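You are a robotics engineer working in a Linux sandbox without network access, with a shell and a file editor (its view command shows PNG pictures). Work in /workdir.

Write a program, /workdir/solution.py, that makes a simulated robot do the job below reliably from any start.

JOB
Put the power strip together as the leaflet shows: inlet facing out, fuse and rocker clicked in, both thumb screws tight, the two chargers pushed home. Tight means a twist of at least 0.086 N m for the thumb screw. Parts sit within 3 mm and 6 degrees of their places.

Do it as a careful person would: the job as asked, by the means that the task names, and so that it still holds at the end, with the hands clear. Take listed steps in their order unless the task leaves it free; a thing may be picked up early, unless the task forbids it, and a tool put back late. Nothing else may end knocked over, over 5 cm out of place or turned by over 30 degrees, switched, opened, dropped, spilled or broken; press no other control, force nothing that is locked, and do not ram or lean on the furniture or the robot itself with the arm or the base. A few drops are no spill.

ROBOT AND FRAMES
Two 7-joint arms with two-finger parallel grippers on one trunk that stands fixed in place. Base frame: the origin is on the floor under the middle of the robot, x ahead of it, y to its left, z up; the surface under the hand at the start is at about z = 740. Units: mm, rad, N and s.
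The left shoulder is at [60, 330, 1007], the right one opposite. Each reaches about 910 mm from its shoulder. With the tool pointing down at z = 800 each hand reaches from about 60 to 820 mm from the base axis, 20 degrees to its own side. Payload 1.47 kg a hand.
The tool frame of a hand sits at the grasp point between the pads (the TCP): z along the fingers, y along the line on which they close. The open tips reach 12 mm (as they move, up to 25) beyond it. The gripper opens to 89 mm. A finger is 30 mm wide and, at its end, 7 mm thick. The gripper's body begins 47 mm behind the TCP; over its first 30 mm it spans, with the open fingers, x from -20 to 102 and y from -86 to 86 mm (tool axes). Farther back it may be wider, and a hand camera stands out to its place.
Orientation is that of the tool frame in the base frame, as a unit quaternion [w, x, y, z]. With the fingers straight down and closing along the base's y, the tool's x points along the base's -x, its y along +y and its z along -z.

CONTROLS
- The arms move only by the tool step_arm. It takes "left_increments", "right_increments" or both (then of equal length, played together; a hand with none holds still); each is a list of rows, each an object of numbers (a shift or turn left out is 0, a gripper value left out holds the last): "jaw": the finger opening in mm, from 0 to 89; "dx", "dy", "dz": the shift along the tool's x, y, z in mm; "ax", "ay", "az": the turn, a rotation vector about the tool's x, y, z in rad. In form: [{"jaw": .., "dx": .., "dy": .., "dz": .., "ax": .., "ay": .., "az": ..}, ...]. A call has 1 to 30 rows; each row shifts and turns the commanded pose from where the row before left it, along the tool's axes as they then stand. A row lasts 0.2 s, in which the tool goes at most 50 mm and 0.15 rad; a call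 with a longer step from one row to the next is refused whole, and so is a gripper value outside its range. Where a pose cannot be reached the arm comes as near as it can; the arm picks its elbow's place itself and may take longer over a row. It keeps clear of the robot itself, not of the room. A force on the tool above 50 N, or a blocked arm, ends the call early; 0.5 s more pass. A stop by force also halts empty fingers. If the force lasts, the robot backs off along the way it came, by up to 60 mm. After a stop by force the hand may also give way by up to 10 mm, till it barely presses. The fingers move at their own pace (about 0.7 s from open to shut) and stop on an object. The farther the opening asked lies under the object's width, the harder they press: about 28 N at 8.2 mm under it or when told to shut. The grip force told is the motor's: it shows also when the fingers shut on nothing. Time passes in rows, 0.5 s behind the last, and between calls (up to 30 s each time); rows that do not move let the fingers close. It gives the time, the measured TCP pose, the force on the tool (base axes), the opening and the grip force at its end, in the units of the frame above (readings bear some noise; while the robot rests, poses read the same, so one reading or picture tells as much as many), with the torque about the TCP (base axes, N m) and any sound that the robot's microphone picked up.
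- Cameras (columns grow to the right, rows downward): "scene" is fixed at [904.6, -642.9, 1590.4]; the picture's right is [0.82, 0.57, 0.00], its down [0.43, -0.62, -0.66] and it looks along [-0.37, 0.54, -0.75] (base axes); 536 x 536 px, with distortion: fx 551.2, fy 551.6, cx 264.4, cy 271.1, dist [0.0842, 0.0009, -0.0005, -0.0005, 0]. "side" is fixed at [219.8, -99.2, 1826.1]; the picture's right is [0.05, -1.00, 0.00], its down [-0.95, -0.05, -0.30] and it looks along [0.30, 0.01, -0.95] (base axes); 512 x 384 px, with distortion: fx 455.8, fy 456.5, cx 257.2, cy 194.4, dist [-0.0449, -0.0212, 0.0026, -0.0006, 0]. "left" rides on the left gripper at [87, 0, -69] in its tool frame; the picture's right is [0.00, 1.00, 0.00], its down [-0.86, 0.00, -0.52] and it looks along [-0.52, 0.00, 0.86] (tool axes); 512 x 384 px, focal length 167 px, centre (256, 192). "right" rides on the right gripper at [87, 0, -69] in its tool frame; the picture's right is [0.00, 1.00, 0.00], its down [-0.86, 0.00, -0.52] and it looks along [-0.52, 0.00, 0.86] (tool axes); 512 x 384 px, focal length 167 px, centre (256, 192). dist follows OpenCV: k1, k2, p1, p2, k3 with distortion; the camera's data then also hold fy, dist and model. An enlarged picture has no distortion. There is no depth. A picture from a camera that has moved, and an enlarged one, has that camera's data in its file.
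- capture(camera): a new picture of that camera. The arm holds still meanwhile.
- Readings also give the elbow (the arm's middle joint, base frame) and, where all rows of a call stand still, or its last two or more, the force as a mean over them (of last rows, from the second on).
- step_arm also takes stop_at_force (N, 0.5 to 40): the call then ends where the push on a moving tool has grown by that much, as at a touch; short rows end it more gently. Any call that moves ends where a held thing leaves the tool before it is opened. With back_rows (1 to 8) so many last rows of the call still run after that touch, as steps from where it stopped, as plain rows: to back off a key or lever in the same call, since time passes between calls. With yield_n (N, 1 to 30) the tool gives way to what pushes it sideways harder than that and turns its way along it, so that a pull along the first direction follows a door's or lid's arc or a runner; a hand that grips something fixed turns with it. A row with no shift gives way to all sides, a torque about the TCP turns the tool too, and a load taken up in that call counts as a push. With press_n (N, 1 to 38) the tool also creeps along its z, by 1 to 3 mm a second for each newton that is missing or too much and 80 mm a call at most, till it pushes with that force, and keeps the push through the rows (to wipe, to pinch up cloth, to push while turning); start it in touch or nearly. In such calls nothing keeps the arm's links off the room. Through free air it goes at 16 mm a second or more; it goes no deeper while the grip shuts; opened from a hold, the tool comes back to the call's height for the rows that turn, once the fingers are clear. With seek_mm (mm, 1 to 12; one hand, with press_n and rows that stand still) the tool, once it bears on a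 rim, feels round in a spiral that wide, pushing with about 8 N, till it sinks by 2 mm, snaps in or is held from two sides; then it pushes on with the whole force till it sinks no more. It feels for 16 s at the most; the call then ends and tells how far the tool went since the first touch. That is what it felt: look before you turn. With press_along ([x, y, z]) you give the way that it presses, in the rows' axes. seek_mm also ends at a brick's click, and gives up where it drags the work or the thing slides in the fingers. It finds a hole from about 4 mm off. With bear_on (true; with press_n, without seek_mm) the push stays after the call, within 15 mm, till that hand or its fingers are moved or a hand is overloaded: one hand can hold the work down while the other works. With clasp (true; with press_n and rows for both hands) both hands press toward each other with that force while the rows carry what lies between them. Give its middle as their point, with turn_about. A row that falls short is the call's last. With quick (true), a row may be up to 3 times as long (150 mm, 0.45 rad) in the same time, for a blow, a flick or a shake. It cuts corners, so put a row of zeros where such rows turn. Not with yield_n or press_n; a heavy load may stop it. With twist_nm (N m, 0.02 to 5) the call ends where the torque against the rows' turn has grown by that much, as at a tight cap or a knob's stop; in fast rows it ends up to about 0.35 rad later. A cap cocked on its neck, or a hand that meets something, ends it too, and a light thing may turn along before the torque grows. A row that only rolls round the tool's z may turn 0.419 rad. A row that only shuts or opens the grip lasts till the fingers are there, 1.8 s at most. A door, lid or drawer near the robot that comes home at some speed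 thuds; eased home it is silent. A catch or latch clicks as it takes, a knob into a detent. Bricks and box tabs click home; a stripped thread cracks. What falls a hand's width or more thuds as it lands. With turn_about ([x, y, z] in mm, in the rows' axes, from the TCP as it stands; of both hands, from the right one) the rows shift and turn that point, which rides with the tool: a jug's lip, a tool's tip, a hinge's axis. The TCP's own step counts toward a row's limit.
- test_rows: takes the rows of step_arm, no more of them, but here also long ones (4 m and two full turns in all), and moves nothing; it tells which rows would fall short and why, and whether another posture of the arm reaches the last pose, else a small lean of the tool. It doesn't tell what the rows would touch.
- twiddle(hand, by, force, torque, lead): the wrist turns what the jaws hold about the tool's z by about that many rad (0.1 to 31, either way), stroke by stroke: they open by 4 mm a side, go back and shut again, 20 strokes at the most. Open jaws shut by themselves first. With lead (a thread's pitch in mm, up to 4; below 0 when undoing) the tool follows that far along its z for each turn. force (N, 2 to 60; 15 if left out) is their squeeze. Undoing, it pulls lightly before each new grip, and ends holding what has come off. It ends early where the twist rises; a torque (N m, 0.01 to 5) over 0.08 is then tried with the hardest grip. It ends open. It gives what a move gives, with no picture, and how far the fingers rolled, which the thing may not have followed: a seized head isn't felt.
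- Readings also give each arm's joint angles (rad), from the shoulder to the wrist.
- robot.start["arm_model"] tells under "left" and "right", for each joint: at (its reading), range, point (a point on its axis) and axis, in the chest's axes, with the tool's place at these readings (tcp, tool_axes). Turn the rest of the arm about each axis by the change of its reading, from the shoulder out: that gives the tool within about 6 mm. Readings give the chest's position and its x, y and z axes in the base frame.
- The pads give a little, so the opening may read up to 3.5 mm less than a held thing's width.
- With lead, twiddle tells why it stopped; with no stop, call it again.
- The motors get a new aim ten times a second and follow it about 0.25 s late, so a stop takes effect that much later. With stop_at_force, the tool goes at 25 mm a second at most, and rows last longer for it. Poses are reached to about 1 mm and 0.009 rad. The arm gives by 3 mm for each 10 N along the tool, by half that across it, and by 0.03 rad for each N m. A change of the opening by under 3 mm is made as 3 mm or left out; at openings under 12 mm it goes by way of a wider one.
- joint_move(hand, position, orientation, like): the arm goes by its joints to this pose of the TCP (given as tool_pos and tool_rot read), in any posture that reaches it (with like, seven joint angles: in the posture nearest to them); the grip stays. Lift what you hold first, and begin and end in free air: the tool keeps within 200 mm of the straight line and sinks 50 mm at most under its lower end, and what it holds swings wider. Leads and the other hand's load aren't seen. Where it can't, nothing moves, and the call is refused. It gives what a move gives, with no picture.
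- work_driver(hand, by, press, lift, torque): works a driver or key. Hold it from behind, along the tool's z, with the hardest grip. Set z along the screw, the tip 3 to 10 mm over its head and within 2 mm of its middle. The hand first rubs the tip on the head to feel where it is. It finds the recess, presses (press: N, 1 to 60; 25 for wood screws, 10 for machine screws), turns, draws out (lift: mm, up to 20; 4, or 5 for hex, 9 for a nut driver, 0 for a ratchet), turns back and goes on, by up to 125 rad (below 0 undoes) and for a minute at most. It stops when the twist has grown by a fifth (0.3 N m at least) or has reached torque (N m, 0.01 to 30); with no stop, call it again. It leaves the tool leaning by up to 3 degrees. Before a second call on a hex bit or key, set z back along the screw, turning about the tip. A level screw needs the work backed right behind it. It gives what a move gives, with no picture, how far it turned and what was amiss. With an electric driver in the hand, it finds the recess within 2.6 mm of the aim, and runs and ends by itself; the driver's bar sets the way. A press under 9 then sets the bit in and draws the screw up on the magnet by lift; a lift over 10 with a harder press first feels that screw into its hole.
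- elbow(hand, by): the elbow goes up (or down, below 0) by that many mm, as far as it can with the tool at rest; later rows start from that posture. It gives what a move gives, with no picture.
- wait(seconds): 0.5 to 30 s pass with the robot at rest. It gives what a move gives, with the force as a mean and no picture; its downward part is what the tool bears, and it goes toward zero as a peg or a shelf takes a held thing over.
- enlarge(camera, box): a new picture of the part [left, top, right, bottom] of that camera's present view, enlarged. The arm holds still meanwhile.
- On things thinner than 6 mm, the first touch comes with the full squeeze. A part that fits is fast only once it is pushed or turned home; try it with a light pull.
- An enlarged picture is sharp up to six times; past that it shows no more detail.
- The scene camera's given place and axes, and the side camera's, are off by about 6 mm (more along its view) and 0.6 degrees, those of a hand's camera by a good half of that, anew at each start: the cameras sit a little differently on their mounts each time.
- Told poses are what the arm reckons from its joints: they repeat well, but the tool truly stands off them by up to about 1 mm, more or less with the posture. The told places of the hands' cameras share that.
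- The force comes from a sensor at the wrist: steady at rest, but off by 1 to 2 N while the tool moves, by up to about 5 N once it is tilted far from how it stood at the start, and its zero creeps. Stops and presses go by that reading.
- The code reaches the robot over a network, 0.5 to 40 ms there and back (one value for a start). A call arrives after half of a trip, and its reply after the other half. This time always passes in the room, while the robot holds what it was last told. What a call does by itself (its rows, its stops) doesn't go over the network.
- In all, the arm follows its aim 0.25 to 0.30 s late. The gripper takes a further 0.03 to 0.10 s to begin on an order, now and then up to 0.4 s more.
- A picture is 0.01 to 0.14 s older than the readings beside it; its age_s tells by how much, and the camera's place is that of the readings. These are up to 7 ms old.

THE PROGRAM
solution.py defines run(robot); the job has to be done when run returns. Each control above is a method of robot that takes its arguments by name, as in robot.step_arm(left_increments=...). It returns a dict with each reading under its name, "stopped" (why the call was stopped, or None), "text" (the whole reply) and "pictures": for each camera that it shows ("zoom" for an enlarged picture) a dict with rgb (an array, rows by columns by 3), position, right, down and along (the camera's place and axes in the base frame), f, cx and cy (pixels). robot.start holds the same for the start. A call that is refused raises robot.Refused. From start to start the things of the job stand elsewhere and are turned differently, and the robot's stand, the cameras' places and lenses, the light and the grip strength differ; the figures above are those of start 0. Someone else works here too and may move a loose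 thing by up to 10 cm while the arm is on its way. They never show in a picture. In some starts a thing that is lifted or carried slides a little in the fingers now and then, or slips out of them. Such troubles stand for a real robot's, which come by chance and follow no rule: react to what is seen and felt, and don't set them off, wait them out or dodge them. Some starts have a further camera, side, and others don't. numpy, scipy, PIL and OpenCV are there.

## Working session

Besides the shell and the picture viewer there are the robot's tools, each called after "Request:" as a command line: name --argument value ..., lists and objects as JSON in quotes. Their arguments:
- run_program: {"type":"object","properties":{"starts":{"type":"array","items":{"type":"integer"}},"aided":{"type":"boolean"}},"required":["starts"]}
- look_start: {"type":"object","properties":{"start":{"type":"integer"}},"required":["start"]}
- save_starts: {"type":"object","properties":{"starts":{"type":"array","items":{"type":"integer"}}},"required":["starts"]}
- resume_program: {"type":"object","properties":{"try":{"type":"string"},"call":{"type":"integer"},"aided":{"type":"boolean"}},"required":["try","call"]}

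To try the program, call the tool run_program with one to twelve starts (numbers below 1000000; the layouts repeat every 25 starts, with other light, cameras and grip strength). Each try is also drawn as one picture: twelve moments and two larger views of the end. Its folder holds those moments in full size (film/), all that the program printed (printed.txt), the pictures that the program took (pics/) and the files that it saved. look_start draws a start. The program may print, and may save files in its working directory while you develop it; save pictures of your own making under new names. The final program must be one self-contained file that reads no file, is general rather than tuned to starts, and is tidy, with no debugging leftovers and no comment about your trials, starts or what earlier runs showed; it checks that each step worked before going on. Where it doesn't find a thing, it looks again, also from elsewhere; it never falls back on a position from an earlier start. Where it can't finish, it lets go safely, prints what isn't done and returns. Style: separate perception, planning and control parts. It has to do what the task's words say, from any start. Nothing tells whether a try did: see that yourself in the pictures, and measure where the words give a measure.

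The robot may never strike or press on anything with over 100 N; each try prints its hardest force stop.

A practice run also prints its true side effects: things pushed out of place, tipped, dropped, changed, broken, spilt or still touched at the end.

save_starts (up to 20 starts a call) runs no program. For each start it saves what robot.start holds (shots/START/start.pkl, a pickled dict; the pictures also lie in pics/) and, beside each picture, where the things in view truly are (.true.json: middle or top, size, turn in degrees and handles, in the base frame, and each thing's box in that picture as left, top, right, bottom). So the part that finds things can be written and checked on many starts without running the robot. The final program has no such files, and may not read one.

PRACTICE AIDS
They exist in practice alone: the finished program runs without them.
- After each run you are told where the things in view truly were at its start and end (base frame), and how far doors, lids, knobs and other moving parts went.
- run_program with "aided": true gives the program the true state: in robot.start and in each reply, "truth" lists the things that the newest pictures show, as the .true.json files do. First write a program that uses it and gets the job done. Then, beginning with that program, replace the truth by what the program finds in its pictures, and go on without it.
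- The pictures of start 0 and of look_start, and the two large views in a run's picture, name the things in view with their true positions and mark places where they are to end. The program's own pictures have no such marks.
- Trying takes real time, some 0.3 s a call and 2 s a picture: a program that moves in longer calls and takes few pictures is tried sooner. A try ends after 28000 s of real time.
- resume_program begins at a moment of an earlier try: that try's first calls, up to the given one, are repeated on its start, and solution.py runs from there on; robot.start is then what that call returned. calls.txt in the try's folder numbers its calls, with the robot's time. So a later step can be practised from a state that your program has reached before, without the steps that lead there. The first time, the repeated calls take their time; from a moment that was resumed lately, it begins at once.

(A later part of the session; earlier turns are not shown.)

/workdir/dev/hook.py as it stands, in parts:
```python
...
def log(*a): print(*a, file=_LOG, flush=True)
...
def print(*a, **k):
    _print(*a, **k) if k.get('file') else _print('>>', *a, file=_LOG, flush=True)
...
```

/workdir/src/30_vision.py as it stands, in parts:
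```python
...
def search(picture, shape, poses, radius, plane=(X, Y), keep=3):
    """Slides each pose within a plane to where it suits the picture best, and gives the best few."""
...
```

```bash
cd /workdir && cat > dev/weights.py <<'EOF'
import re,glob,collections,numpy as np
W=collections.defaultdict(list)
for f in sorted(glob.glob('runs/0[345]*/log.txt')):
    L=open(f).read().split('\n')
    calls=[(i,l) for i,l in enumerate(L) if re.match(r'\s+#\d+',l)]
    def Fz(l): return float(re.search(r'F \[([^\]]*)\]',l).group(1).split()[2])
    for k,(i,l) in enumerate(calls):
        if ' j0.0 ' in l and k+1<len(calls):
            j,l2=calls[k+1]
            m=re.match(r'\s+fit#\d+ held ([a-z ]+) e',L[j+1]) if j+1<len(L) else None
            if m:
                # unladen: last set_jaw before
                for kk in range(k-1,max(k-7,0),-1):
                    if re.search(r' j\d',calls[kk][1]) or ' join ' in calls[kk][1]:
                        W[m.group(1)].append((Fz(calls[kk][1])-Fz(l2),f.split('/')[1],l2.split()[0])); break
for k,v in W.items():
    a=np.array([x[0] for x in v]); print(k,len(a),'med %.2f sd %.2f'%(np.median(a),a.std()),np.percentile(a,[1,99]).round(2),[(round(x[0],1),)+x[1:] for x in sorted(v)[-3:]])
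EOF
python3 dev/weights.py; sed -n 1,60p src/20_parts.py
```

```text
cover 116 med 1.40 sd 0.24 [0.8 1.8] [(1.8, '036_start1595', '#453'), (1.8, '050_start2068', '#451'), (2.5, '034_start1550', '#514')]
switch block 33 med 0.30 sd 0.22 [-0.3   0.64] [(0.5, '036_start1592', '#256'), (0.5, '036_start1596', '#377'), (0.7, '036_start1585', '#318')]
socket cup 136 med 0.30 sd 0.22 [-0.1   0.97] [(0.9, '036_start1594', '#436'), (1.0, '035_start1554', '#196'), (1.1, '035_start1551', '#280')]
inlet 24 med 0.30 sd 0.24 [-0.28  0.65] [(0.5, '036_start1590', '#291'), (0.5, '050_start2090', '#325'), (0.7, '035_start1555', '#150')]
earth bar 23 med 0.40 sd 0.27 [-0.1   0.96] [(0.7, '050_start2116', '#167'), (0.8, '036_start1593', '#158'), (1.0, '050_start2082', '#162')]
rail 38 med 0.50 sd 0.27 [-0.15  0.96] [(0.9, '050_start2068', '#148'), (0.9, '050_start2116', '#242'), (1.0, '036_start1592', '#201')]
fuse 20 med -0.05 sd 0.35 [-0.44  1.11] [(0.3, '036_start1591', '#342'), (0.3, '050_start2120', '#259'), (1.3, '050_start2120', '#366')]
rocker 24 med 0.20 sd 0.17 [-0.23  0.48] [(0.4, '036_start1591', '#653'), (0.4, '050_start2063', '#425'), (0.5, '036_start1596', '#529')]
thumb screw 49 med 0.20 sd 0.26 [-0.51  0.6 ] [(0.5, '036_start1593', '#527'), (0.6, '036_start1589', '#537'), (0.6, '050_start2063', '#462')]
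green charger 22 med 0.50 sd 0.24 [-0.24  0.7 ] [(0.6, '050_start2082', '#662'), (0.7, '050_start1642', '#709'), (0.7, '036_start1591', '#790')]
yellow charger 20 med 0.40 sd 0.22 [-0.04  0.8 ] [(0.7, '050_start2090', '#728'), (0.8, '036_start1596', '#711'), (0.8, '050_start1642', '#744')]
TABLE = 740
FLOOR = 6
SOCKETS = (-30, 16, 62, 108)
POSTS = (-126, 145)
ROUND = 24
MAKESHIFT = 6       # the drawback of a pinch that only serves to fetch a part nearer or to turn it over
MOST_CANT = 0.55    # the slope (sine) of the line that the fingers close on, up to which a part falls free of them


@dataclass(eq=False)
class Kind:
    """A kind of thing. A part's z points up as it is fitted, and its x runs along the strip, away from the inlet."""
    name: str
    shape: Shape
    colour: str                 # the one it is spotted by
    rests: tuple = (Z,)         # which of its directions may point up when it lies free, the likeliest first
    symmetry: int = 1           # how many turns about its z leave it as it was
    pinches: tuple = ()
    reversible: bool = False    # whether it is the same upside down
    unsteady: tuple = ()        # directions that may point up when it is let go, for it then falls into a rest
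    most_cant: float = MOST_CANT
    lean_cost: float = 1.0      # of a hand that leans at its seat, and so can't see well enough for a snug fit

    @property
    def long(self):
        return self.shape.radius > 80

    @cached_property
    def twins(self):
        turns = [turn(Z * 2 * np.pi * k / self.symmetry) for k in range(self.symmetry)]
        return np.array([frame(t) for t in turns + [t @ turn(np.pi * X) for t in turns if self.reversible]])


def pinches(*spans, **drawbacks):
    """A box whose opposite faces the pads may take, with the drawback of doing so across each axis that is named."""
    return tuple((box(*spans, ""), "xyz".index(axis), drawback) for axis, drawback in drawbacks.items())


def charger(colour):
    solids = [box(12.8, 18, (2, 32), colour, bevel=3.8), rod(0, 0, 17.9, (-15.2, 2), colour, bevel=1.0),
              *mirrored(Y, rod(0, 9.5, 2, (-32, -15.2), "steel", bevel=0.8))]
    return Kind(colour + " charger", Shape(solids), colour, (unit(X - 0.176 * Z), Y, -Z), 2,
                pinches(9, 18, (5, 29), y=0.1) + pinches(12.8, 14, (5, 29), x=0.1) + pinches(1.5, 9.5, 32, z=1.5))


BASE = Kind("base", Shape([
    box(178, 47, (-7, 0), "wood"), *mirrored(X, box((160, 172), 20, (0, 8), "wood")),
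    *mirrored(X, *mirrored(Y, box((100, 150), (29.2, 41), (0, 8), "wood"))),
    box(160, 29, (0, FLOOR), "white"), box((-160, -157), 22.55, (FLOOR, 12), "white"),
    box((153.7, 160), 22.55, (FLOOR, 12), "white"), box((153.7, 156.3), 22.55, (12, 16.2), "white"),
    box((-132.05, -130.5), 15.7, (FLOOR, 12.4), "white"),
    box(around(-76, 13.7), 17.7, (FLOOR, 13.1), "white"), box(around(-76, 11.5), 15.5, (FLOOR, 13.1), "", hollow=True),
    box((-56.65, -54.45), 15.3, (FLOOR, 11.2), "white"), box((132.45, 134.65), 15.3, (FLOOR, 11.2), "white"),
    *(solid for x in POSTS for solid in (rod(x, 0, 4.2, (FLOOR, 30.3), "white"), rod(x, 0, 4.2, (30.3, 42), "yellow"),
                                         rod(x, 0, 2.2, (31, 42), "", hollow=True))),
    *mirrored(Y, box(160, (22.55, 29), (FLOOR, 12), "white"), box(156.3, (22.55, 25.4), (12, 16.2), "white"),
              box((-156.3, -153.7), (16.2, 22.55), (12, 16.2), "white"),
              box((-157, -132.05), (13.5, 15.7), (FLOOR, 12.4), "white"),
              box((-54.45, 132.45), (3.6, 5.5), (FLOOR, 11.2), "white"),
              box((-54.45, 132.45), (13.45, 15.3), (FLOOR, 11.2), "white"),
```

```bash
cd /workdir && sed -n 60,68p src/20_parts.py; grep -n "FUSE = " -A4 src/20_parts.py; awk '/STEP 3 fuse/{p=1} /STEP 4/{p=0} p' runs/032_start1559/log.txt | grep -v "fit#.*\(rescan\|tight\|study\)\|ident#" | cut -c1-165 | sed -n 12,90p
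```

```text
              box((-54.45, 132.45), (13.45, 15.3), (FLOOR, 11.2), "white"),
              *(box(around(x, 1.5), (15.3, 22.55), (FLOOR, 13.1), "white") for x in range(-53, 132, 46)),
              box(around(-104, 5.9), around(12, 2.85), (FLOOR, 21.4), "yellow"),
              box(around(-104, 3.9), around(12, 2.85), (16.8, 21.4), "", hollow=True),
              box(around(-104, 4), (16.6, 18.5), (FLOOR, 20.1), "white"))], 2.5), "white")
RACK = Kind("rack", Shape([
    box(100, 104, (0, 8), "wood"), box((-100, -44), 104, (8, 22.5), "wood"),
    *mirrored(Y, *(box(around(x + side, 2.25), around(76, 7.9), (8, 12.2), "wood")
                   for x in (-10, 34, 80) for side in (-6.65, 6.65)))], 2.5), "wood")
85:FUSE = Kind("fuse", Shape([rod(0, 0, 2.85, 10, "white"), *mirrored(Z, rod(0, 0, 3.15, (10, 16), "steel"))], 1), "white",
86-            (X,), ROUND, pinches(0.5, 3.15, 16, y=3) + pinches(2.5, 2.5, 16, z=0.1), reversible=True)
87-SWITCH = Kind("switch block", Shape([box(10.85, 14.85, (-19, 13.2), "blue"), box(2.93, 4.9, (13.2, 19), "white")]),
88-              "blue", (Z, X, Y), 2, pinches(11, 15, (-19, 13.2), x=0, y=0.1))
89-INLET = Kind("inlet", Shape([box(11.86, 12.87, 12.5, "black")],
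  #230 t219.3 step l n1 j  [580.2   5.8 766.2] F [0.2 0.2 0.3] w 46.0 0.1 
  #231 t220.6 step l n3 j0.0  [580.2   5.8 766.2] F [0.3 0.1 0.1] w 32.0 27.8 
  #232 t222.1 step l n5 j  [580.9   5.7 803. ] F [ 0.4 -0.1  0.1] w 32.0 27.7 
  TRUE cartridge fuse [ 581.    6.  780. -115.    0.]
  fit#233 held fuse e0.79 c0.90 seen0.83 d [-0.46  0.01 -0.25] [ 0.03 -0.    0.22] at [580.87   5.31 779.31] 0.79/0.82
  #234 t223.2 join l n0 j  [579.9   5.6 841.7] F [ 0.3 -0.1  0.2] w 32.0 27.8 dq 0.01
  #235 t227.0 join l n0 j  [684.3  73.2 839.8] F [ 0.2 -0.2  0.1] w 32.0 27.6 dq 0.02
  TRUE cartridge fuse [685.  73. 817.  90.   0.]
  fit#236 held fuse e0.50 c1.00 seen0.82 d [ 0.17 -0.03 -0.04] [0.02 0.   0.1 ] at [684.36  73.3  816.2 ] 0.50/0.55
  TRUE cartridge fuse [684.  73. 817.  90.   0.]
  fit#237 locate base e0.77 c0.89 seen0.32 d [ 0.25  0.18 -0.2 ] [-0.02  0.01 -0.01] at [684.79 -29.97 746.8 ] 0.77/0.77
  #238 t229.0 step l n5 j {'stop_at_force': 5} [684.5  73.5 820.1] F [0.4 0.2 0.1] w 32.0 27.7 
  TRUE cartridge fuse [685.  73. 797.  90.   0.]
  fit#239 held fuse e0.55 c0.99 seen0.82 d [-0.05  0.01 -0.17] [0.12 0.   0.04] at [684.54  73.86 796.66] 0.55/0.58
  #240 t234.8 step l n26 j {'stop_at_force': 3.5} [685.3  74.1 793.4] F [0.4 0.2 0.5] w 32.0 27.9  stopped in row 26 (left hand): force
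  high 0.12
  #241 t236.0 step l n2 j37.0  [685.3  74.1 793.4] F [0.1 0.4 0.1] w 36.8 0.1 
  #242 t237.5 step l n5 j  [684.9  74.  837.8] F [ 0.3  0.2 -0.1] w 36.8 0.1 
  #243 t239.2 step l n4 j89.0  [685.2  73.9 838.4] F [0.2 0.1 0.2] w 88.8 0.0 
  TRUE cartridge fuse [685.  74. 770.  90.   0.]
  fit#244 locate base e0.74 c0.86 seen0.25 d [ 0.06 -0.01 -0.21] [-0.03  0.04 -0.03] at [684.85 -29.98 746.79] 0.74/0.74
  fit#245 inspect fuse e0.55 c1.00 seen1.00 d [0.25 0.34 4.31] [0.   0.   0.09] at [685.28  74.37 769.54] 0.22/0.55/0.56
  misfit [-0.34  0.25  4.31  0.09]
  #246 t241.0 join l n0 j  [685.2  74.1 842.7] F [ 0.5  0.5 -0.1] w 88.8 0.0 dq 0.01
  fit#247 locate base e0.77 c0.84 seen0.41 d [-0.34  0.06 -0.32] [-0.03  0.01  0.03] at [684.5  -29.92 746.68] 0.77/0.77
  #248 t243.3 step l n5 j0.0  [685.1  74.1 842.4] F [0.4 0.5 0. ] w 0.0 23.1 
  #249 t245.4 step l n8 j {'stop_at_force': 5} [683.9  73.7 803.6] F [0.4 0.1 0.3] w 0.0 22.8 
  #250 t247.9 step l n14 j {'stop_at_force': 3.5} [684.3  73.7 797.3] F [0.3 0.1 0.3] w 0.0 21.9  stopped in row 10 (left hand): force
  #251 t249.0 step l n3 j {'press_n': 8, 'press_along': [-0.1, 0.22, 0.97]} [684.5  73.6 796.8] F [-1.4  0.6  6.6] w 0.0 22.5 
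  pressed 7 high 4.3
  #252 t250.1 step l n3 j {'press_n': 14, 'press_along': [-0.1, 0.23, 0.97]} [684.   73.8 795.3] F [-1.8  0.8 12.6] w 0.0 22.0 
  pressed 13 high 2.8
  #253 t251.2 step l n3 j {'press_n': 19, 'press_along': [-0.1, 0.24, 0.97]} [683.9  73.8 794.6] F [-3.2  1.2 18.6] w 0.0 21.9 
  pressed 19 high 2.1
  #254 t252.4 step l n3 j {'press_n': 24, 'press_along': [-0.1, 0.24, 0.96]} [683.8  73.9 794.5] F [-2.1  1.  24. ] w 0.0 21.9 
  pressed 24 high 2.0
  #255 t253.5 step l n3 j {'press_n': 29, 'press_along': [-0.1, 0.25, 0.96]} [683.7  73.9 794.4] F [-3.9  1.4 29.9] w 0.0 21.8 
  pressed 30 high 1.9
  #256 t254.6 step l n3 j {'press_n': 34, 'press_along': [-0.1, 0.25, 0.96]} [683.5  74.  794.3] F [-2.7  0.6 34.1] w 0.0 21.9 
  pressed 34 high 1.8
  #257 t255.8 step l n3 j {'press_n': 38, 'press_along': [-0.11, 0.26, 0.96]} [682.9  73.9 794.2] F [-3.   1.9 39.9] w 0.0 22.3 
  pressed 40 high 1.7
  #258 t257.4 step l n3 j {'press_n': 38, 'press_along': [-0.11, 0.27, 0.96]} [683.8  73.9 795. ] F [-0.9  0.1  2.9] w 0.0 22.8  stopped in row 3 (left hand): the ar
  pressed 3 high 2.5
  #259 t258.9 step l n5 j  [683.4  74.  838.5] F [ 0.4 -0.1  0.1] w 0.0 22.4 
  #260 t261.1 step l n5 j89.0  [683.4  73.8 838.6] F [ 0.4 -0.2  0.1] w 88.8 0.1 
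>> fuse: the fuse didn't click
  #261 t262.6 step l n5 j  [683.6  73.9 883.8] F [ 0.4 -0.1  0. ] w 88.8 0.1 
  #262 t265.2 join l n0 j  [609.3  74.3 986.9] F [ 0.1 -0.2 -0.5] w 88.8 0.1 dq 0.04
  TRUE cartridge fuse [686.  74. 768.  90.   6.]
  #280 t271.1 join l n0 j  [683.9  76.  869.5] F [ 0.2 -0.2 -0.1] w 88.8 0.0 dq 0.03
  #282 t274.0 join l n0 j  [686.6  74.1 870.2] F [0.3 0.1 0. ] w 88.8 0.1 dq 0.02
  #284 t276.8 join l n0 j  [683.6  71.6 870.1] F [ 0.3 -0.1  0. ] w 88.8 0.1 dq 0.02
  STUDIED fuse s0.66 kept True [685.62  73.79 768.35] -89 96 6s
== state 3b call 285 cpu 80
STEP 3 fuse
  fit#286 locate base e0.72 c0.87 seen0.29 d [ 0.5   0.1  -0.16] [-0.    0.02 -0.06] at [685.   -29.82 746.84] 0.72/0.72
  fit#287 inspect fuse e0.65 c0.91 seen0.97 d [ 0.19 -0.11  2.68] [-5.03 -5.64 -0.16] at [685.43  74.07 768.01] 0.48/0.58/0.65
  misfit [0.11 0.19 2.95 5.65]
  #288 t287.7 join l n0 j  [685.1  74.  842.4] F [0.4 0.  0.2] w 88.8 0.0 dq 0.00
  #289 t289.6 step l n3 j39.0  [685.1  74.1 842.4] F [0.3 0.  0.1] w 38.8 0.0 
  fit#290 locate base e0.78 c0.89 seen0.24 d [-0.14 -0.55 -0.14] [ 0.02  0.01 -0.02] at [684.87 -30.37 746.86] 0.78/0.78
  #291 t294.8 step l n21 j {'stop_at_force': 3.5} [684.8  74.1 791.8] F [0.2 0.  0. ] w 38.8 0.2 
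  fit#292 locate base e0.76 c0.75 seen0.14 d [-0.03  0.06 -0.11] [ 0.    0.01 -0.04] at [684.84 -30.31 746.89] 0.76/0.76
  #293 t295.7 step l n1 j  [684.9  74.1 792.2] F [0.2 0.1 0.2] w 38.8 0.0 
  fit#294 locate base e0.78 c0.82 seen0.14 d [ 0.05  0.04 -0.15] [0.02 0.01 0.  ] at [684.89 -30.27 746.85] 0.78/0.78
  #295 t296.6 step l n1 j  [684.9  74.1 792.1] F [0.1 0.  0.2] w 38.8 0.1 
  fit#296 locate base e0.78 c0.83 seen0.14 d [ 0.03 -0.04 -0.11] [0.02 0.02 0.01] at [684.92 -30.31 746.89] 0.78/0.78
  #297 t297.5 step l n1 j  [684.9  74.1 792.1] F [ 0.2 -0.2  0. ] w 38.8 0.1 
  fit#298 locate base e0.79 c0.81 seen0.14 d [-0.01 -0.06 -0.09] [ 0.01  0.02 -0.01] at [684.91 -30.37 746.91] 0.79/0.79
  #299 t298.4 step l n1 j  [684.9  74.1 792.1] F [0.1 0.  0.1] w 38.8 0.0 
  fit#300 locate base e0.79 c0.78 seen0.14 d [ 0.02  0.11 -0.09] [0.01 0.02 0.01] at [684.94 -30.27 746.91] 0.79/0.79
  #301 t299.4 step l n1 j  [684.8  74.1 792.6] F [0.3 0.  0. ] w 38.8 0.1 
  fit#302 locate base e0.78 c0.80 seen0.14 d [ 0.17 -0.05  0.01] [ 0.02  0.03 -0.  ] at [685.11 -30.32 747.01] 0.78/0.78
  #303 t300.3 step l n1 j  [684.9  74.1 791.9] F [0.2 0.1 0.3] w 38.8 0.1 
  fit#304 locate base e0.76 c0.79 seen0.14 d [-0.2  -0.21 -0.17] [-0.01  0.02 -0.  ] at [684.91 -30.53 746.83] 0.76/0.76
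  #305 t301.2 step l n1 j  [684.9  74.1 792. ] F [0.1 0.1 0.2] w 38.8 0.0 
  fit#306 locate base e0.78 c0.80 seen0.14 d [ 0.02  0.02 -0.19] [0.01 0.02 0.  ] at [684.93 -30.51 746.81] 0.78/0.78
  #307 t302.1 step l n1 j  [684.9  74.1 792. ] F [0.2 0.  0.3] w 38.8 0.1 
```

```bash
cd /workdir && cat dev/pic.py | head -30; python3 dev/pic.py '050*2120' 4 0.75 270 271 297 305 324 337 341 351
```

```text
#!/usr/bin/env python3
# dev/pic.py RUNGLOB cols scale call...   (call 'pN' = panorama from N..N+3) -> v/a.png
import glob,cv2,numpy as np,sys
R=glob.glob(f'/workdir/runs/{sys.argv[1]}*')[0];cols,sc=int(sys.argv[2]),float(sys.argv[3])
ns=[int(l.split()[0]) for l in open(R+'/calls.txt') if 'enlarge' in l];fs=sorted(glob.glob(R+'/pics/*_zoom.png'),key=lambda f:int(f.split('/')[-1][:-9]));F=dict(zip(ns[-len(fs):],fs));L=[]
for a in sys.argv[4:]:
    if a[0]=='p': n=int(a[1:]);t=[cv2.imread(F[n+k]) for k in range(4)];im=np.vstack([np.hstack(t[:2]),np.hstack(t[2:])])
    elif a[0]=='f': im=cv2.imread(glob.glob(f'{R}/f{int(a[1:]):04d}_*')[0])
    else: im=cv2.imread(F[int(a)])
    im=cv2.resize(im,(int(512*sc),int(384*sc)),interpolation=cv2.INTER_AREA);cv2.putText(im,a,(3,im.shape[0]-5),0,.5,(255,255,0),1);L.append(im)
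while len(L)%cols:L.append(np.zeros_like(L[0]))
cv2.imwrite('/workdir/v/a.png',np.vstack([np.hstack(L[i:i+cols]) for i in range(0,len(L),cols)]))
```

View /workdir/v/a.png

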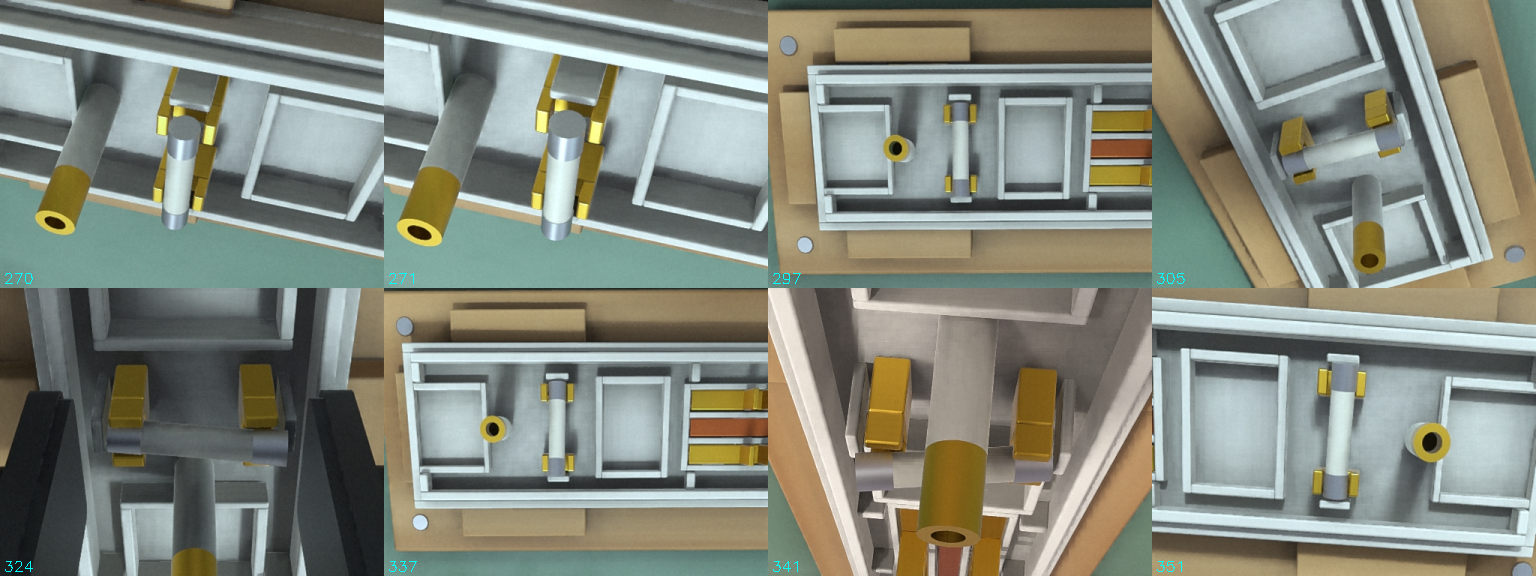

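```bash
cd /workdir && F='fit#.*\(rescan\|tight\|study\)\|ident#'; echo 2063; awk '/STEP 3 fuse/{p=1} /STEP 4/{p=0} p' runs/050_start2063/log.txt | grep "pressed\|misfit\|eard\|snap\|click" | cut -c1-250; echo 2082; sed -n 440,462p runs/050_start2082/log.txt | cut -c1-150; echo 1642; sed -n 106,118p runs/050_start1642/log.txt | cut -c1-170
```

```text
2063
  misfit [0.21 0.13 5.16 0.01]
  pressed 8 high 4.0
  pressed 12 high 3.0
  #262 t342.6 step l n3 j {'press_n': 19, 'press_along': [-0.1, 0.23, 0.97]} [635.9  72.  794. ] F [-1.7  0.6 17.3] w 0.0 22.2  heard: snap
  pressed 17 high 0.4
2082
  fit#412 held socket cup e0.69 c0.87 seen0.84 d [ 0.03 -0.01 -0.02] [ 0.03  0.02 -0.21] at [684.09 -43.22 812.01] 0.69/0.69/0.39
  #413 t501.7 step r n30 j {'stop_at_force': 3.5} [684.9 -49.6 801.2] F [-0.9 -0.9  0. ] w 44.1 28.1 
  #414 t503.7 step r n7 j {'stop_at_force': 3.5} [685.1 -49.6 794.4] F [-1.1 -1.   2.3] w 44.1 28.0 
  high -0.12
  #415 t504.8 step r n2 j49.1  [685.1 -49.6 793.2] F [-0.5 -0.9  0.2] w 48.4 0.0 
  #416 t506.6 step r n6 j  [685.3 -49.3 840.1] F [ 0.  -0.4 -0.2] w 48.4 0.1 
  #417 t508.1 step r n3 j89.0  [685.1 -49.3 839.7] F [-0.5 -1.   0.2] w 88.5 0.1 
  fit#418 locate base e0.65 c0.63 seen0.48 d [0.02 0.27 0.6 ] [ 0.02  0.02 -0.07] at [684.66  19.46 747.6 ] 0.65/0.58
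  fit#419 inspect socket cup e0.81 c0.78 seen0.95 d [ 0.33 -0.58 -0.05] [-0.01  0.03 -0.21] at [685.01 -43.13 771.52] 0.81/0.81/0.82
  misfit [ 0.58  0.33 -0.05  0.21]
== state 9 call 419 cpu 157
STEP 9 socket cup
 plan socket cup [ 800.4  -341.21  761.24] 1.4s None
== state plan419 call 419 cpu 158
  FORGET socket cup [ 800. -341.  761.] bring
>> socket cup: no grip on the socket cup was found
  #420 t511.6 step r n5 j  [684.4 -49.3 884.2] F [-0.3 -0.7  0. ] w 88.5 0.1 
  #421 t513.8 join r n0 j  [611.4 -50.  987.3] F [0.  0.4 0.8] w 88.5 0.1 dq 0.01
  ident#426 yellow charger e0.83 c0.91 seen1.00 s0.78 [573. 218. 758.] [ 0.98  0.   -0.17]
  ident#427 thumb screw e0.18 c0.56 seen0.58 s0.12 [ 481. -209.  750.] [0.99 0.02 0.17]
  ident#428 thumb screw e0.51 c0.47 seen1.00 s0.31 [702. -86. 763.] [ 1. -0. -0.]
  ident#429 thumb screw e0.58 c0.37 seen1.00 s0.31 [670. -74. 765.] [ 1. -0.  0.]
  ident#430 thumb screw e0.49 c0.78 seen0.88 s0.41 [668. 153. 763.] [ 1.  0. -0.]
1642
mount right [-1.43  0.58  5.99  0.32  0.16  0.19] [0.02 0.01 0.03 0.02 0.09 0.03]
table [ 334.99 -827.9 ] [1029.24  467.72] [('rack', 535, 139, 740, 0.8), ('cover', 635, -195, 757, 0.93), ('yellow', 389, 241, 758, 0.78), ('switch', 461, -112, 759, 0.92
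 plan earth bar [577.63  17.44 749.41] 11.7s ('right', 'w', 13.5, 'lean', 0, 0, 'cost', 2.35, True, array([ 0.  ,  0.  , 24.91]))
  #143 t105.4 join r n0 j  [ 582.7 -318.6  963.7] F [ 0.1 -0.2 -0.3] w 88.8 0.0 dq 0.09
  #144 t106.8 join r n0 j  [577.6  17.8 823.8] F [ 0.4 -0.5 -0.6] w 88.8 0.0 dq 0.02
  fit#145 follow earth bar e0.89 c0.79 seen1.00 d [-1.11  0.24 -0.22] [ 0.03  0.03 -0.11] at [576.52  17.68 749.18] 
  fit#146 follow thumb screw e0.82 c0.73 seen1.00 d [-0.11  0.05  0.74] [-0.01 -0.   -0.45] at [600.22 126.35 757.16] 
  #147 t109.4 step r n4 j27.5  [578.5  17.5 824.3] F [ 0.3 -0.2 -0.5] w 28.1 0.0 
  #148 t110.1 step r n1 j  [577.5  18.1 824.1] F [ 0.3 -0.1 -0.6] w 28.1 0.0 
  #149 t113.2 step r n11 j {'stop_at_force': 5} [577.2  18.  774.1] F [ 0.3 -0.1  0.1] w 28.1 0.1  stopped in row 11 (right hand): force
>> earth bar: the hand met something on its way down
  #150 t114.8 step r n5 j  [576.6  17.6 818.2] F [ 0.3 -0.5 -0.7] w 28.1 0.0 
  #151 t116.5 step r n4 j89.0  [577.4  18.1 818.9] F [ 0.2 -0.5 -0.4] w 88.4 0.1 
```

```bash
cd /workdir && F='fit#.*\(rescan\|tight\|study\)\|ident#'; sed -n 560,602p runs/050_start2116/log.txt | grep -v "$F" | cut -c1-150; echo ...; sed -n 602,760p runs/050_start2116/log.txt | grep "plan\|high\|misfit\|>>\|STEP" | cut -c1-140
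```

```text
  #521 t797.0 step l n2 j89.0  [ 461.7 -245.5  824.4] F [ 0.2 -1.5  1.4] w 88.9 0.0 
 plan cover [ 460.74 -254.11  756.5 ] 0.1s ('right', 'w', 58.0, 'lean', 0, 0, 'cost', 1.08, True, array([-0.  ,  0.  , 11.21]))
  #522 t799.2 join l n0 j  [ 541.8  125.5 1010.4] F [ 0.5 -0.5  0.9] w 88.9 0.0 dq 0.07
  #523 t801.2 join l n0 j  [ 289.6  470.3 1020.5] F [ 0.2 -0.1  0.3] w 88.9 0.1 dq 0.02
  #524 t803.5 join r n0 j  [ 461.4 -253.7  817.4] F [ 0.4 -0.3  0.2] w 88.9 0.0 dq 0.03
  fit#525 follow cover e0.79 c0.76 seen0.95 d [ -0.05 -46.35   0.13] [-0.01  0.    0.22] at [ 460.69 -300.46  756.63] 
 plan cover [ 460.69 -300.46  756.63] 0.1s ('right', 'w', 58.0, 'lean', 0, 0, 'cost', 1.09, True, array([-0.  ,  0.  , 11.21]))
  #526 t805.6 join r n0 j  [ 460.5 -300.2  817.7] F [0.6 0.  0.5] w 88.9 0.1 dq 0.07
  fit#527 follow cover e0.76 c0.59 seen0.86 d [0.12 0.37 0.08] [ 0.03 -0.    0.01] at [ 460.81 -300.09  756.71] 
  #528 t807.3 step r n2 j72.0  [ 460.6 -300.2  817.7] F [0.4 0.2 0.4] w 71.5 0.1 
  #529 t808.1 step r n1 j  [ 460.6 -300.1  817.7] F [ 0.6 -0.2  0.4] w 71.5 0.1 
  #530 t810.7 step r n10 j {'stop_at_force': 5} [ 460.8 -300.1  767.7] F [ 0.5 -0.3  0.3] w 71.5 0.0 
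  #531 t812.5 step r n4 j0.0  [ 460.7 -300.   767.8] F [ 0.4 -0.3  0.4] w 58.0 28.2 
  #532 t813.9 step r n4 j  [ 461.1 -299.9  797.8] F [ 0.8 -0.4 -1.2] w 58.0 27.8 
  fit#533 held cover e0.77 c0.92 seen0.57 d [-0.28 -0.    0.04] [-0.14 -0.01  0.02] at [ 461.16 -300.1   786.62] 0.77/0.77/0.76
  #534 t815.7 join r n0 j  [ 461.2 -299.8  838.5] F [ 0.3 -0.2 -0.6] w 58.0 27.7 dq 0.34
  #535 t820.4 join r n0 j  [584.1 -29.5 841.6] F [ 0.3 -0.2 -1.3] w 58.0 27.4 dq 0.01
  fit#536 held cover e0.77 c0.91 seen0.54 d [-0.1   0.13 -0.03] [ 0.26 -0.03 -0.03] at [583.78 -29.04 830.22] 0.77/0.79/0.76
  #537 t823.0 step r n5 j {'stop_at_force': 5} [584.4 -29.2 821.9] F [ 0.2 -0.4 -0.7] w 58.0 27.9 
  fit#538 held cover e0.80 c0.88 seen0.54 d [ 0.03  0.02 -0.01] [ 0.05 -0.01 -0.02] at [584.17 -28.92 810.53] 0.80/0.81/0.75
  #539 t826.7 step r n10 j {'stop_at_force': 3.5} [584.1 -26.3 811.2] F [ 0.2 -0.3 -0.9] w 58.0 28.1 
  #540 t828.3 step r n13 j {'stop_at_force': 3.5} [584.3 -25.7 809.3] F [ 0.3 -0.2  0. ] w 58.0 27.1  stopped in row 5 (right hand): force
  high 22.51
  #541 t829.9 step r n5 j  [584.2 -25.7 842.3] F [ 0.1  0.  -0.6] w 58.0 27.6 
  fit#542 held cover e0.85 c0.88 seen0.51 d [ 0.18 -0.08  0.76] [ 0.18 -3.02  0.05] at [584.02 -25.76 830.04] 0.49/0.85/0.84
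  #543 t831.6 join r n0 j  [584.  -28.5 842.8] F [ 0.4 -0.1 -1.2] w 58.0 28.1 dq 0.03
  #544 t833.2 step r n5 j {'stop_at_force': 5} [583.8 -28.3 822.6] F [ 0.5 -0.2 -0.9] w 58.0 28.3 
  fit#545 held cover e0.87 c0.90 seen0.51 d [ 0.   -0.01  0.05] [-0.03  0.01 -0.  ] at [583.66 -28.74 810.32] 0.87/0.87/0.87
  #546 t836.8 step r n10 j {'stop_at_force': 3.5} [584.7 -25.7 813. ] F [0.8 0.1 2.5] w 58.0 27.6 
  #547 t839.5 step r n13 j {'stop_at_force': 3.5} [584.6 -25.  804.9] F [ 0.8 -0.1  1.6] w 58.0 27.7  stopped in row 11 (right hand): force
  high 17.3
  #548 t841.1 step r n5 j  [583.7 -26.  844. ] F [ 0.9 -0.2 -1.4] w 58.0 27.4 
  fit#549 held cover e0.91 c0.87 seen0.51 d [ 0.79  0.06 -0.69] [ 0.07 -5.84 -0.05] at [583.38 -27.19 832.65] 0.43/0.91/0.66
  #550 t842.9 join r n0 j  [584.7 -27.2 841.6] F [ 0.6  0.1 -1. ] w 58.0 27.6 dq 0.00
  #551 t844.5 step r n5 j {'stop_at_force': 5} [583.8 -26.7 821. ] F [ 0.5 -0.1 -0.8] w 58.0 27.8 
  fit#552 held cover e0.91 c0.89 seen0.47 d [-0.01 -0.05  0.09] [-0.13  0.05 -0.01] at [583.56 -29.05 809.86] 0.91/0.91/0.90
  #553 t848.4 step r n9 j {'stop_at_force': 3.5} [585.  -23.2 813.1] F [ 0.4 -0.9  1.4] w 58.0 28.2  stopped in row 9 (right hand): force
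  high 26.32
  #554 t849.8 step r n4 j  [584.4 -23.6 841.2] F [ 0.3 -0.1 -1.1] w 58.0 27.5 
  fit#555 held cover e0.88 c0.89 seen0.47 d [-0.01 -0.01  0.06] [-0.03  0.03  0.  ] at [584.26 -26.28 829.97] 0.88/0.88/0.87
  #556 t851.7 join r n0 j  [584.2 -26.1 842. ] F [ 0.6  0.  -0.9] w 58.0 28.1 dq 0.00
>> cover: the cover doesn't go into its seat
  FORGET cover [584. -28. 831.] assemble
...
STEP 10 cover
  misfit [-0.25  0.37 -0.    0.09]
  misfit [-0.24  0.29  0.    0.37]
  misfit [ 0.48 -0.05  0.01  0.28]
  misfit [0.26 0.12 0.02 0.06]
  misfit [ 0.18 -0.18 -0.04  0.37]
  misfit [-0.17  0.01 -0.04  0.58]
 plan cover [ 719.92 -137.52  756.5 ] 0.1s ('right', 'w', 58.0, 'lean', 30, 30, 'cost', 1.61, True, array([ 0.  ,  0.  , 20.81]))
  high 25.41
  high 18.41
  high 24.75
>> cover: the cover doesn't go into its seat
STEP 10 cover
  misfit None
  misfit [-0.36  0.17 -0.03  0.27]
  misfit [0.16 0.25 0.04 0.26]
  misfit [-0.1  -0.39  0.02  0.25]
  misfit [-0.41 -0.52  0.05  0.54]
  misfit [-0.76 -0.65 -0.04  0.63]
  misfit None
  misfit [-0.47 -0.05 -0.02  0.91]
 plan cover [ 720.64 -218.61  756.5 ] 0.1s ('right', 'w', 58.0, 'lean', 30, 30, 'cost', 1.77, True, array([ 0.  ,  0.  , 20.81]))
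  high 3.5
  high -1.13
  misfit [-1.08  1.96  0.03  0.56]
```

```bash
cd /workdir && grep -n "^mount\|^table" runs/050_start2116/log.txt | cut -c1-200; grep -n "locate\|STEP\|>>" runs/050_start2116/log.txt | cut -c1-150 | sed -n 28,100p; ls runs/050_start2116 | head -20
```

```text
122:mount left [ 0.97  1.04 -2.23 -0.09 -0.06  0.04] [0.02 0.01 0.03 0.03 0.09 0.03]
123:mount right [ 1.34 -0.61  0.38  0.4  -0.21  0.07] [0.02 0.01 0.03 0.03 0.1  0.03]
124:table [ 382.51 -676.28] [1065.87  618.08] [('rack', 585, 290, 740, 0.81), ('yellow', 445, 388, 758, 0.66), ('switch', 434, 53, 759, 0.92), ('rail', 615, 156, 750, 0.71), ('rail', 619, 290, 758, 0.
311:  fit#316 locate base e0.74 c0.72 seen0.14 d [-0.1  -0.05 -0.01] [-0.04  0.01  0.02] at [584.79 -30.1  746.99] 0.74/0.74
313:  fit#318 locate base e0.73 c0.72 seen0.14 d [-0.05 -0.07  0.1 ] [-0.05  0.   -0.01] at [584.74 -30.17 747.1 ] 0.73/0.73
315:  fit#320 locate base e0.74 c0.75 seen0.14 d [ 0.22 -0.14  0.08] [-0.01  0.01  0.02] at [584.96 -30.31 747.08] 0.74/0.74
321:  fit#326 locate base e0.74 c0.87 seen0.24 d [-0.04  0.2   0.09] [ 0.   -0.   -0.08] at [584.91 -30.12 747.09] 0.74/0.74
325:  fit#329 locate base e0.76 c0.84 seen0.41 d [ 0.05  0.35 -0.03] [ 0.01 -0.01 -0.04] at [584.96 -29.77 746.97] 0.76/0.76
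338:STEP 4 switch block
351:  fit#349 locate base e0.71 c0.67 seen0.56 d [-0.32 -0.42  0.26] [ 0.01  0.   -0.04] at [584.64 -30.19 747.26] 0.71/0.71
359:  fit#356 locate base e0.75 c0.65 seen0.59 d [ 0.36 -0.22  0.1 ] [-0.01  0.01 -0.11] at [585.   -30.41 747.1 ] 0.75/0.75
363:STEP 5 inlet
378:  fit#371 locate base e0.69 c0.91 seen0.24 d [ 0.38 -0.29 -0.15] [-0.04  0.01  0.07] at [585.38 -30.69 746.85] 0.69/0.69
387:  fit#379 locate base e0.69 c0.77 seen0.45 d [0.46 0.   0.27] [ 0.01 -0.02 -0.04] at [585.84 -30.69 747.27] 0.69/0.69
391:STEP 6 socket cup
413:  fit#398 locate base e0.83 c0.78 seen0.27 d [-1.44  1.38  0.25] [-0.   -0.02  0.03] at [584.41 -29.31 747.25] 0.83/0.83
422:  fit#406 locate base e0.79 c0.78 seen0.56 d [0.05 0.03 0.15] [-0.   -0.02  0.09] at [584.46 -29.28 747.15] 0.79/0.79
426:STEP 7 socket cup
442:  fit#421 locate base e0.70 c0.73 seen0.20 d [-0.19 -0.04  0.36] [-0.   -0.02  0.03] at [584.26 -29.32 747.36] 0.70/0.70
451:  fit#429 locate base e0.74 c0.73 seen0.41 d [-0.19  0.22  0.12] [-0.02 -0.   -0.04] at [584.07 -29.1  747.12] 0.74/0.74
455:STEP 8 socket cup
469:  fit#442 locate base e0.72 c0.76 seen0.19 d [0.13 0.13 0.48] [-0.02 -0.03 -0.14] at [584.2  -28.97 747.48] 0.72/0.71
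478:  fit#450 locate base e0.62 c0.79 seen0.31 d [ 0.13 -0.03  0.15] [-0.    0.    0.02] at [584.33 -29.   747.15] 0.62/0.62
482:STEP 9 socket cup
495:  fit#463 locate base e0.71 c0.70 seen0.20 d [-0.27  0.19  0.24] [-0.03 -0.    0.03] at [584.06 -28.81 747.24] 0.71/0.71
504:  fit#471 locate base e0.56 c0.71 seen0.21 d [ 0.1  -0.06  0.07] [-0.01  0.01  0.02] at [584.16 -28.87 747.07] 0.56/0.55
508:STEP 10 cover
520:>> cover: the part slipped from the fingers
542:STEP 10 cover
601:>> cover: the cover doesn't go into its seat
626:STEP 10 cover
627:  fit#582 locate base e0.62 c0.56 seen0.17 d [-0.47  0.37  0.23] [0.01 0.   0.16] at [583.69 -28.51 747.23] 0.62/0.62
630:  fit#584 locate base e0.71 c0.69 seen0.14 d [-0.36  0.44  0.05] [-0.02  0.02 -0.13] at [583.34 -28.07 747.05] 0.71/0.71
633:  fit#586 locate base e0.68 c0.49 seen0.23 d [ 0.54 -0.39  0.23] [0.02 0.02 0.21] at [583.88 -28.46 747.23] 0.68/0.65
636:  fit#588 locate base e0.65 c0.51 seen0.28 d [-0.15  0.01  0.26] [ 0.01 -0.01 -0.07] at [583.73 -28.45 747.26] 0.65/0.55
639:  fit#590 locate base e0.66 c0.51 seen0.31 d [-0.06 -0.25  0.5 ] [-0.04 -0.   -0.07] at [583.67 -28.7  747.5 ] 0.66/0.63
642:  fit#592 locate base e0.70 c0.62 seen0.32 d [-0.11 -0.04  0.36] [-0.07 -0.   -0.01] at [583.56 -28.74 747.36] 0.70/0.70
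680:>> cover: the cover doesn't go into its seat
705:STEP 10 cover
706:  fit#650 locate base e0.37 c0.24 seen0.07 d [-0.23  0.76  0.16] [0.05 0.02 0.25] at [583.33 -27.99 747.16] 0.37/0.27
710:  fit#653 locate base e0.61 c0.60 seen0.44 d [ 0.39 -0.04  0.21] [ 0.01 -0.    0.24] at [583.95 -28.79 747.21] 0.61/0.60
713:  fit#655 locate base e0.69 c0.76 seen0.42 d [-0.04 -0.02  0.19] [ 0.01 -0.01 -0.06] at [583.91 -28.81 747.19] 0.69/0.69
716:  fit#657 locate base e0.67 c0.63 seen0.41 d [ 0.12 -0.09  0.03] [-0.01 -0.    0.14] at [584.03 -28.89 747.03] 0.67/0.65
719:  fit#659 locate base e0.61 c0.61 seen0.29 d [-0.07  0.    0.01] [-0.01 -0.01  0.09] at [583.96 -28.89 747.01] 0.61/0.61
722:  fit#661 locate base e0.54 c0.55 seen0.18 d [-0.77 -0.01  0.23] [-0.02  0.01  0.02] at [583.2  -28.91 747.23] 0.54/0.54
725:  fit#663 locate base e0.41 c0.43 seen0.19 d [-0.36  0.22 -0.05] [ 0.03 -0.01  0.31] at [582.83 -28.68 746.95] 0.41/0.31
729:  fit#666 locate base e0.63 c0.63 seen0.24 d [-0.1   0.12  0.5 ] [-0.06 -0.   -0.28] at [582.73 -28.57 747.5 ] 0.63/0.64
762:STEP 11 rocker
776:  fit#704 locate cover e0.81 c0.98 seen0.46 d [ 2.7  -0.32 -0.  ] [-0.06 -0.02 -0.49] at [585.43 -28.89 775.5 ] 0.81/0.82
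784:  fit#711 locate cover e0.82 c0.99 seen0.49 d [-0.14  0.04 -0.15] [-0.05 -0.02 -0.05] at [585.3  -28.88 775.35] 0.82/0.82
788:  fit#714 locate cover e0.77 c0.97 seen0.46 d [ 0.27  0.06 -0.15] [ 0.   -0.   -0.01] at [585.58 -28.84 775.35] 0.77/0.77
801:STEP 12 thumb screw
819:  fit#738 locate cover e0.83 c0.94 seen0.04 d [-0.24 -0.87 -0.11] [-0.02  0.01  0.12] at [585.34 -29.71 775.39] 0.83/0.85
827:  fit#745 locate cover e0.77 c0.99 seen0.21 d [-0.09 -0.01 -0.53] [-0.07  0.01 -0.18] at [585.24 -29.73 774.97] 0.77/0.77
834:  fit#751 locate cover e0.83 c0.95 seen0.31 d [-0.18  0.74 -0.43] [-0.06 -0.    0.12] at [585.06 -29.03 775.07] 0.83/0.83
840:  fit#756 locate cover e0.73 c0.89 seen0.26 d [-0.5   0.98 -0.37] [-0.06 -0.    0.15] at [584.56 -28.08 775.13] 0.73/0.73
845:  fit#760 locate cover e0.86 c0.89 seen0.21 d [ 0.32 -0.86 -0.05] [-0.09 -0.1  -0.19] at [584.88 -28.97 775.45] 0.86/0.87
850:  fit#764 locate cover e0.72 c0.87 seen0.23 d [-0.47 -0.42 -0.33] [-0.03  0.   -0.02] at [584.46 -29.44 775.17] 0.72/0.72
856:STEP 13 thumb screw
889:  fit#798 locate cover e0.86 c0.88 seen0.27 d [0.44 0.66 0.64] [0.03 0.   0.1 ] at [584.89 -28.79 776.14] 0.86/0.86
897:  fit#805 locate cover e0.90 c0.91 seen0.55 d [0.44 0.59 0.51] [ 0.06 -0.    0.15] at [585.33 -28.2  776.01] 0.90/0.91
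904:  fit#811 locate cover e0.87 c0.93 seen0.34 d [-1.26 -0.03  0.03] [ 0.02 -0.01 -0.08] at [584.07 -28.2  775.53] 0.87/0.87
910:  fit#816 locate cover e0.75 c0.83 seen0.32 d [-0.24 -0.53 -0.  ] [-0.03 -0.05 -0.13] at [583.84 -28.71 775.5 ] 0.75/0.75
915:  fit#820 locate cover e0.69 c0.75 seen0.29 d [-0.03  0.39 -0.13] [ 0.03 -0.03 -0.14] at [583.83 -28.34 775.37] 0.69/0.69
920:  fit#824 locate cover e0.80 c0.91 seen0.27 d [ 0.16 -0.16  0.08] [ 0.   -0.04  0.13] at [584.01 -28.49 775.58] 0.80/0.80
926:STEP 14 green charger
942:  fit#843 locate cover e0.84 c0.92 seen0.57 d [ 0.68 -0.95  0.27] [-0.04  0.   -0.16] at [584.71 -29.44 775.77] 0.84/0.85
950:  fit#850 locate cover e0.73 c0.82 seen0.40 d [0.14 0.35 0.19] [-0.07 -0.    0.03] at [584.84 -29.11 775.69] 0.73/0.73
954:  fit#853 locate cover e0.89 c0.90 seen0.46 d [-0.17  0.03  0.07] [ 0.02 -0.   -0.03] at [584.68 -29.12 775.57] 0.89/0.89
970:STEP 15 yellow charger
989:  fit#880 locate cover e0.83 c0.95 seen0.44 d [ 0.25 -0.16  0.11] [-0.01 -0.   -0.01] at [584.93 -29.27 775.61] 0.83/0.84
997:  fit#887 locate cover e0.78 c0.74 seen0.30 d [0.01 0.19 0.32] [-0.03 -0.    0.01] at [584.94 -29.09 775.82] 0.78/0.78
1002:  fit#891 locate cover e0.84 c0.79 seen0.58 d [0.03 0.04 0.26] [ 0.03 -0.   -0.01] at [584.98 -29.07 775.76] 0.84/0.84
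1020:>> The power strip is assembled.
calls.txt
f0063_rescan.jpg
f0065_rescan.jpg
f0067_rescan.jpg
f0068_rescan.jpg
f0069_rescan.jpg
f0070_rescan.jpg
f0080_rescan.jpg
f0087_rescan.jpg
f0092_rescan.jpg
f0101_study.jpg
f0103_study.jpg
f0105_study.jpg
f0111_rescan.jpg
f0113_rescan.jpg
f0114_rescan.jpg
f0116_rescan.jpg
f0122_rescan.jpg
f0128_study.jpg
f0130_study.jpg
```

```bash
cd /workdir && sed -n 508,541p runs/050_start2116/log.txt | grep -v "ident#" | cut -c1-150; sed -n 732,760p runs/050_start2116/log.txt | cut -c1-150 | tail -19; python3 dev/pic.py '050*2116' 4 0.75 538 542 549 583 585 654 656 660
```

```text
STEP 10 cover
 plan cover [ 699.65 -107.66  756.76] 11.1s ('right', 'w', 58.0, 'lean', 0, 0, 'cost', 1.09, True, array([ 0.  ,  0.  , 11.21]))
  #473 t699.0 join r n0 j  [ 699.7 -107.4  818. ] F [ 0.4 -0.2  0.2] w 88.4 0.0 dq 0.02
  fit#474 follow cover e0.92 c0.94 seen0.87 d [-0.38  1.92 -0.13] [ 0.01 -0.    0.05] at [ 699.26 -105.74  756.63] 
  #475 t700.9 step r n2 j72.0  [ 699.5 -107.4  818.3] F [ 0.5 -0.3  0.3] w 72.3 0.1 
  #476 t701.7 step r n1 j  [ 699.2 -106.1  818. ] F [ 0.6 -0.3  0.3] w 72.3 0.0 
  #477 t704.5 step r n11 j {'stop_at_force': 5} [ 699.1 -105.2  767. ] F [ 0.7 -0.2  0.2] w 72.3 0.1 
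  #478 t706.1 step r n4 j0.0  [ 699.2 -105.2  767.3] F [ 0.7 -0.4  0.4] w 58.0 28.2 
  #479 t707.5 step r n4 j  [ 698.7 -105.9  796.4] F [ 0.4 -0.4 -1.1] w 58.0 28.1 
  fit#480 held cover e0.86 c0.96 seen0.49 d [-0.47 -0.18 -0.43] [-0.05 -0.02 -0.17] at [ 698.56 -106.22  785.74] 0.86/0.86/0.86
  #481 t709.5 join r n0 j  [ 698.6 -105.7  837.3] F [ 0.7 -0.3 -1. ] w 58.0 27.7 dq 0.02
  #482 t711.0 join r n0 j  [586.2 -28.5 841. ] F [ 1.  -0.5  0.1] w 0.0 22.0 dq 0.02 stopped (right hand): the held thing left the tool
>> cover: the part slipped from the fingers
  FORGET cover [586. -29. 830.] assemble
  #483 t712.5 step r n4 j  [586.4 -28.6 871.9] F [ 0.7 -0.1  0.2] w 0.0 22.7 
  #484 t714.1 step r n5 j  [585.7 -28.  916.5] F [ 0.4 -0.1 -0.1] w 0.0 23.3 
  #485 t716.3 step r n5 j89.0  [586.2 -28.5 916.6] F [ 0.6 -0.2  0.1] w 88.9 0.0 
  #486 t719.0 join r n0 j  [512.3 -28.8 987.1] F [ 0.9 -0.1  0.1] w 88.9 0.0 dq 0.12
  fit#493 rescan rocker e0.92 c1.00 seen1.00 d [-2.09  0.85 -0.04] [0.01 0.05 0.31] at [516.   102.53 748.07] 
  #499 t732.8 join r n0 j  [607.  -71.9 941.4] F [ 0.6 -0.2  0.3] w 88.9 0.0 dq 0.02
  #501 t735.8 join r n0 j  [609.7 -73.9 941.6] F [0.9 0.  0.2] w 88.9 0.1 dq 0.01
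  #503 t738.7 join r n0 j  [606.  -76.  940.9] F [ 0.2 -0.4 -0.1] w 88.9 0.1 dq 0.03
  fit#500 study cover e0.67 c0.75 seen0.93 d [ -3.98   1.88 -40.82] [ -0.56 -50.4    0.19] at [603.4  -72.18 786.54] 
  fit#502 study cover e0.67 c0.79 seen1.00 d [ -3.98   1.88 -40.82] [ -0.56 -50.4    0.19] at [603.4  -72.18 786.54] 
  fit#504 study cover e0.68 c0.80 seen0.95 d [ -3.98   1.88 -40.82] [ -0.56 -50.4    0.19] at [603.4  -72.18 786.54] 
  STUDIED cover s0.56 kept True [603.4  -72.18 786.54] 89 39 27s
== state 10b call 504 cpu 280
  REFUSED joint_move it found no way there; nothing moved
  #677 t1038.1 join r n0 j  [ 643.9 -101.5  889.9] F [ 0.3 -0.2 -1.2] w 58.0 27.8 dq 0.04
  #678 t1040.2 join r n0 j  [582.8 -18.  939.8] F [ 0.6 -0.5 -1.4] w 58.0 27.9 dq 0.05
  #679 t1041.2 join r n0 j  [582.9 -18.  849.5] F [ 1.1 -0.4 -1.3] w 58.0 27.6 dq 0.02
  fit#680 held cover e0.86 c0.85 seen0.82 d [ 0.14 -0.11 -0.03] [-0.13  0.03  0.04] at [582.64 -28.6  830.98] 0.86/0.86/0.64
  #681 t1043.6 step r n4 j {'stop_at_force': 5} [582.8 -18.4 828.7] F [ 0.4 -0.4 -0.9] w 58.0 27.9 
  fit#682 held cover e0.88 c0.85 seen0.81 d [ 0.03  0.03 -0.03] [-0.1  0.   0. ] at [583.07 -28.42 810.95] 0.88/0.88/0.68
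  #683 t1047.0 step r n10 j {'stop_at_force': 3.5} [582.2 -15.2 818.1] F [ 0.3 -0.2 -1.3] w 58.0 27.7 
  #684 t1050.2 step r n13 j {'stop_at_force': 3.5} [582.4 -15.2 802.8] F [ 0.5 -0.1 -1.3] w 58.0 27.4 
  #685 t1051.4 step r n3 j {'stop_at_force': 3.5} [582.6 -17.8 801.5] F [ 0.5  0.1 -1.3] w 58.0 27.4 
  #686 t1053.2 step r n9 j {'stop_at_force': 3.5} [582.9 -17.5 797.6] F [ 0.9 -0.9 -0.8] w 58.0 28.1  stopped in row 6 (right hand): force
  high 3.5
  #687 t1070.6 step r n2 j {'press_n': 8, 'seek_mm': 3, 'press_along': [0.5, -0.0, 0.86]} [584.9 -18.6 793. ] F [-7.2 -5.  10.8] w 58.0 28.2  the righ
  high -1.13
  #688 t1072.6 step r n2 j63.0  [584.8 -18.6 793.1] F [0.4 0.  0. ] w 62.4 0.0 
  #689 t1074.4 step r n6 j  [586.3 -18.7 835.5] F [ 0.5 -0.2  0. ] w 62.4 0.0 
  #690 t1076.0 step r n3 j89.0  [586.3 -18.8 835.2] F [ 0.2 -0.3  0.1] w 88.4 0.0 
  fit#691 inspect cover e0.90 c0.96 seen0.77 d [ 1.94  1.11 -0.06] [-0.03  0.   -0.56] at [584.67 -27.43 775.94] 0.90/0.90/0.90
  misfit [-1.08  1.96  0.03  0.56]
```

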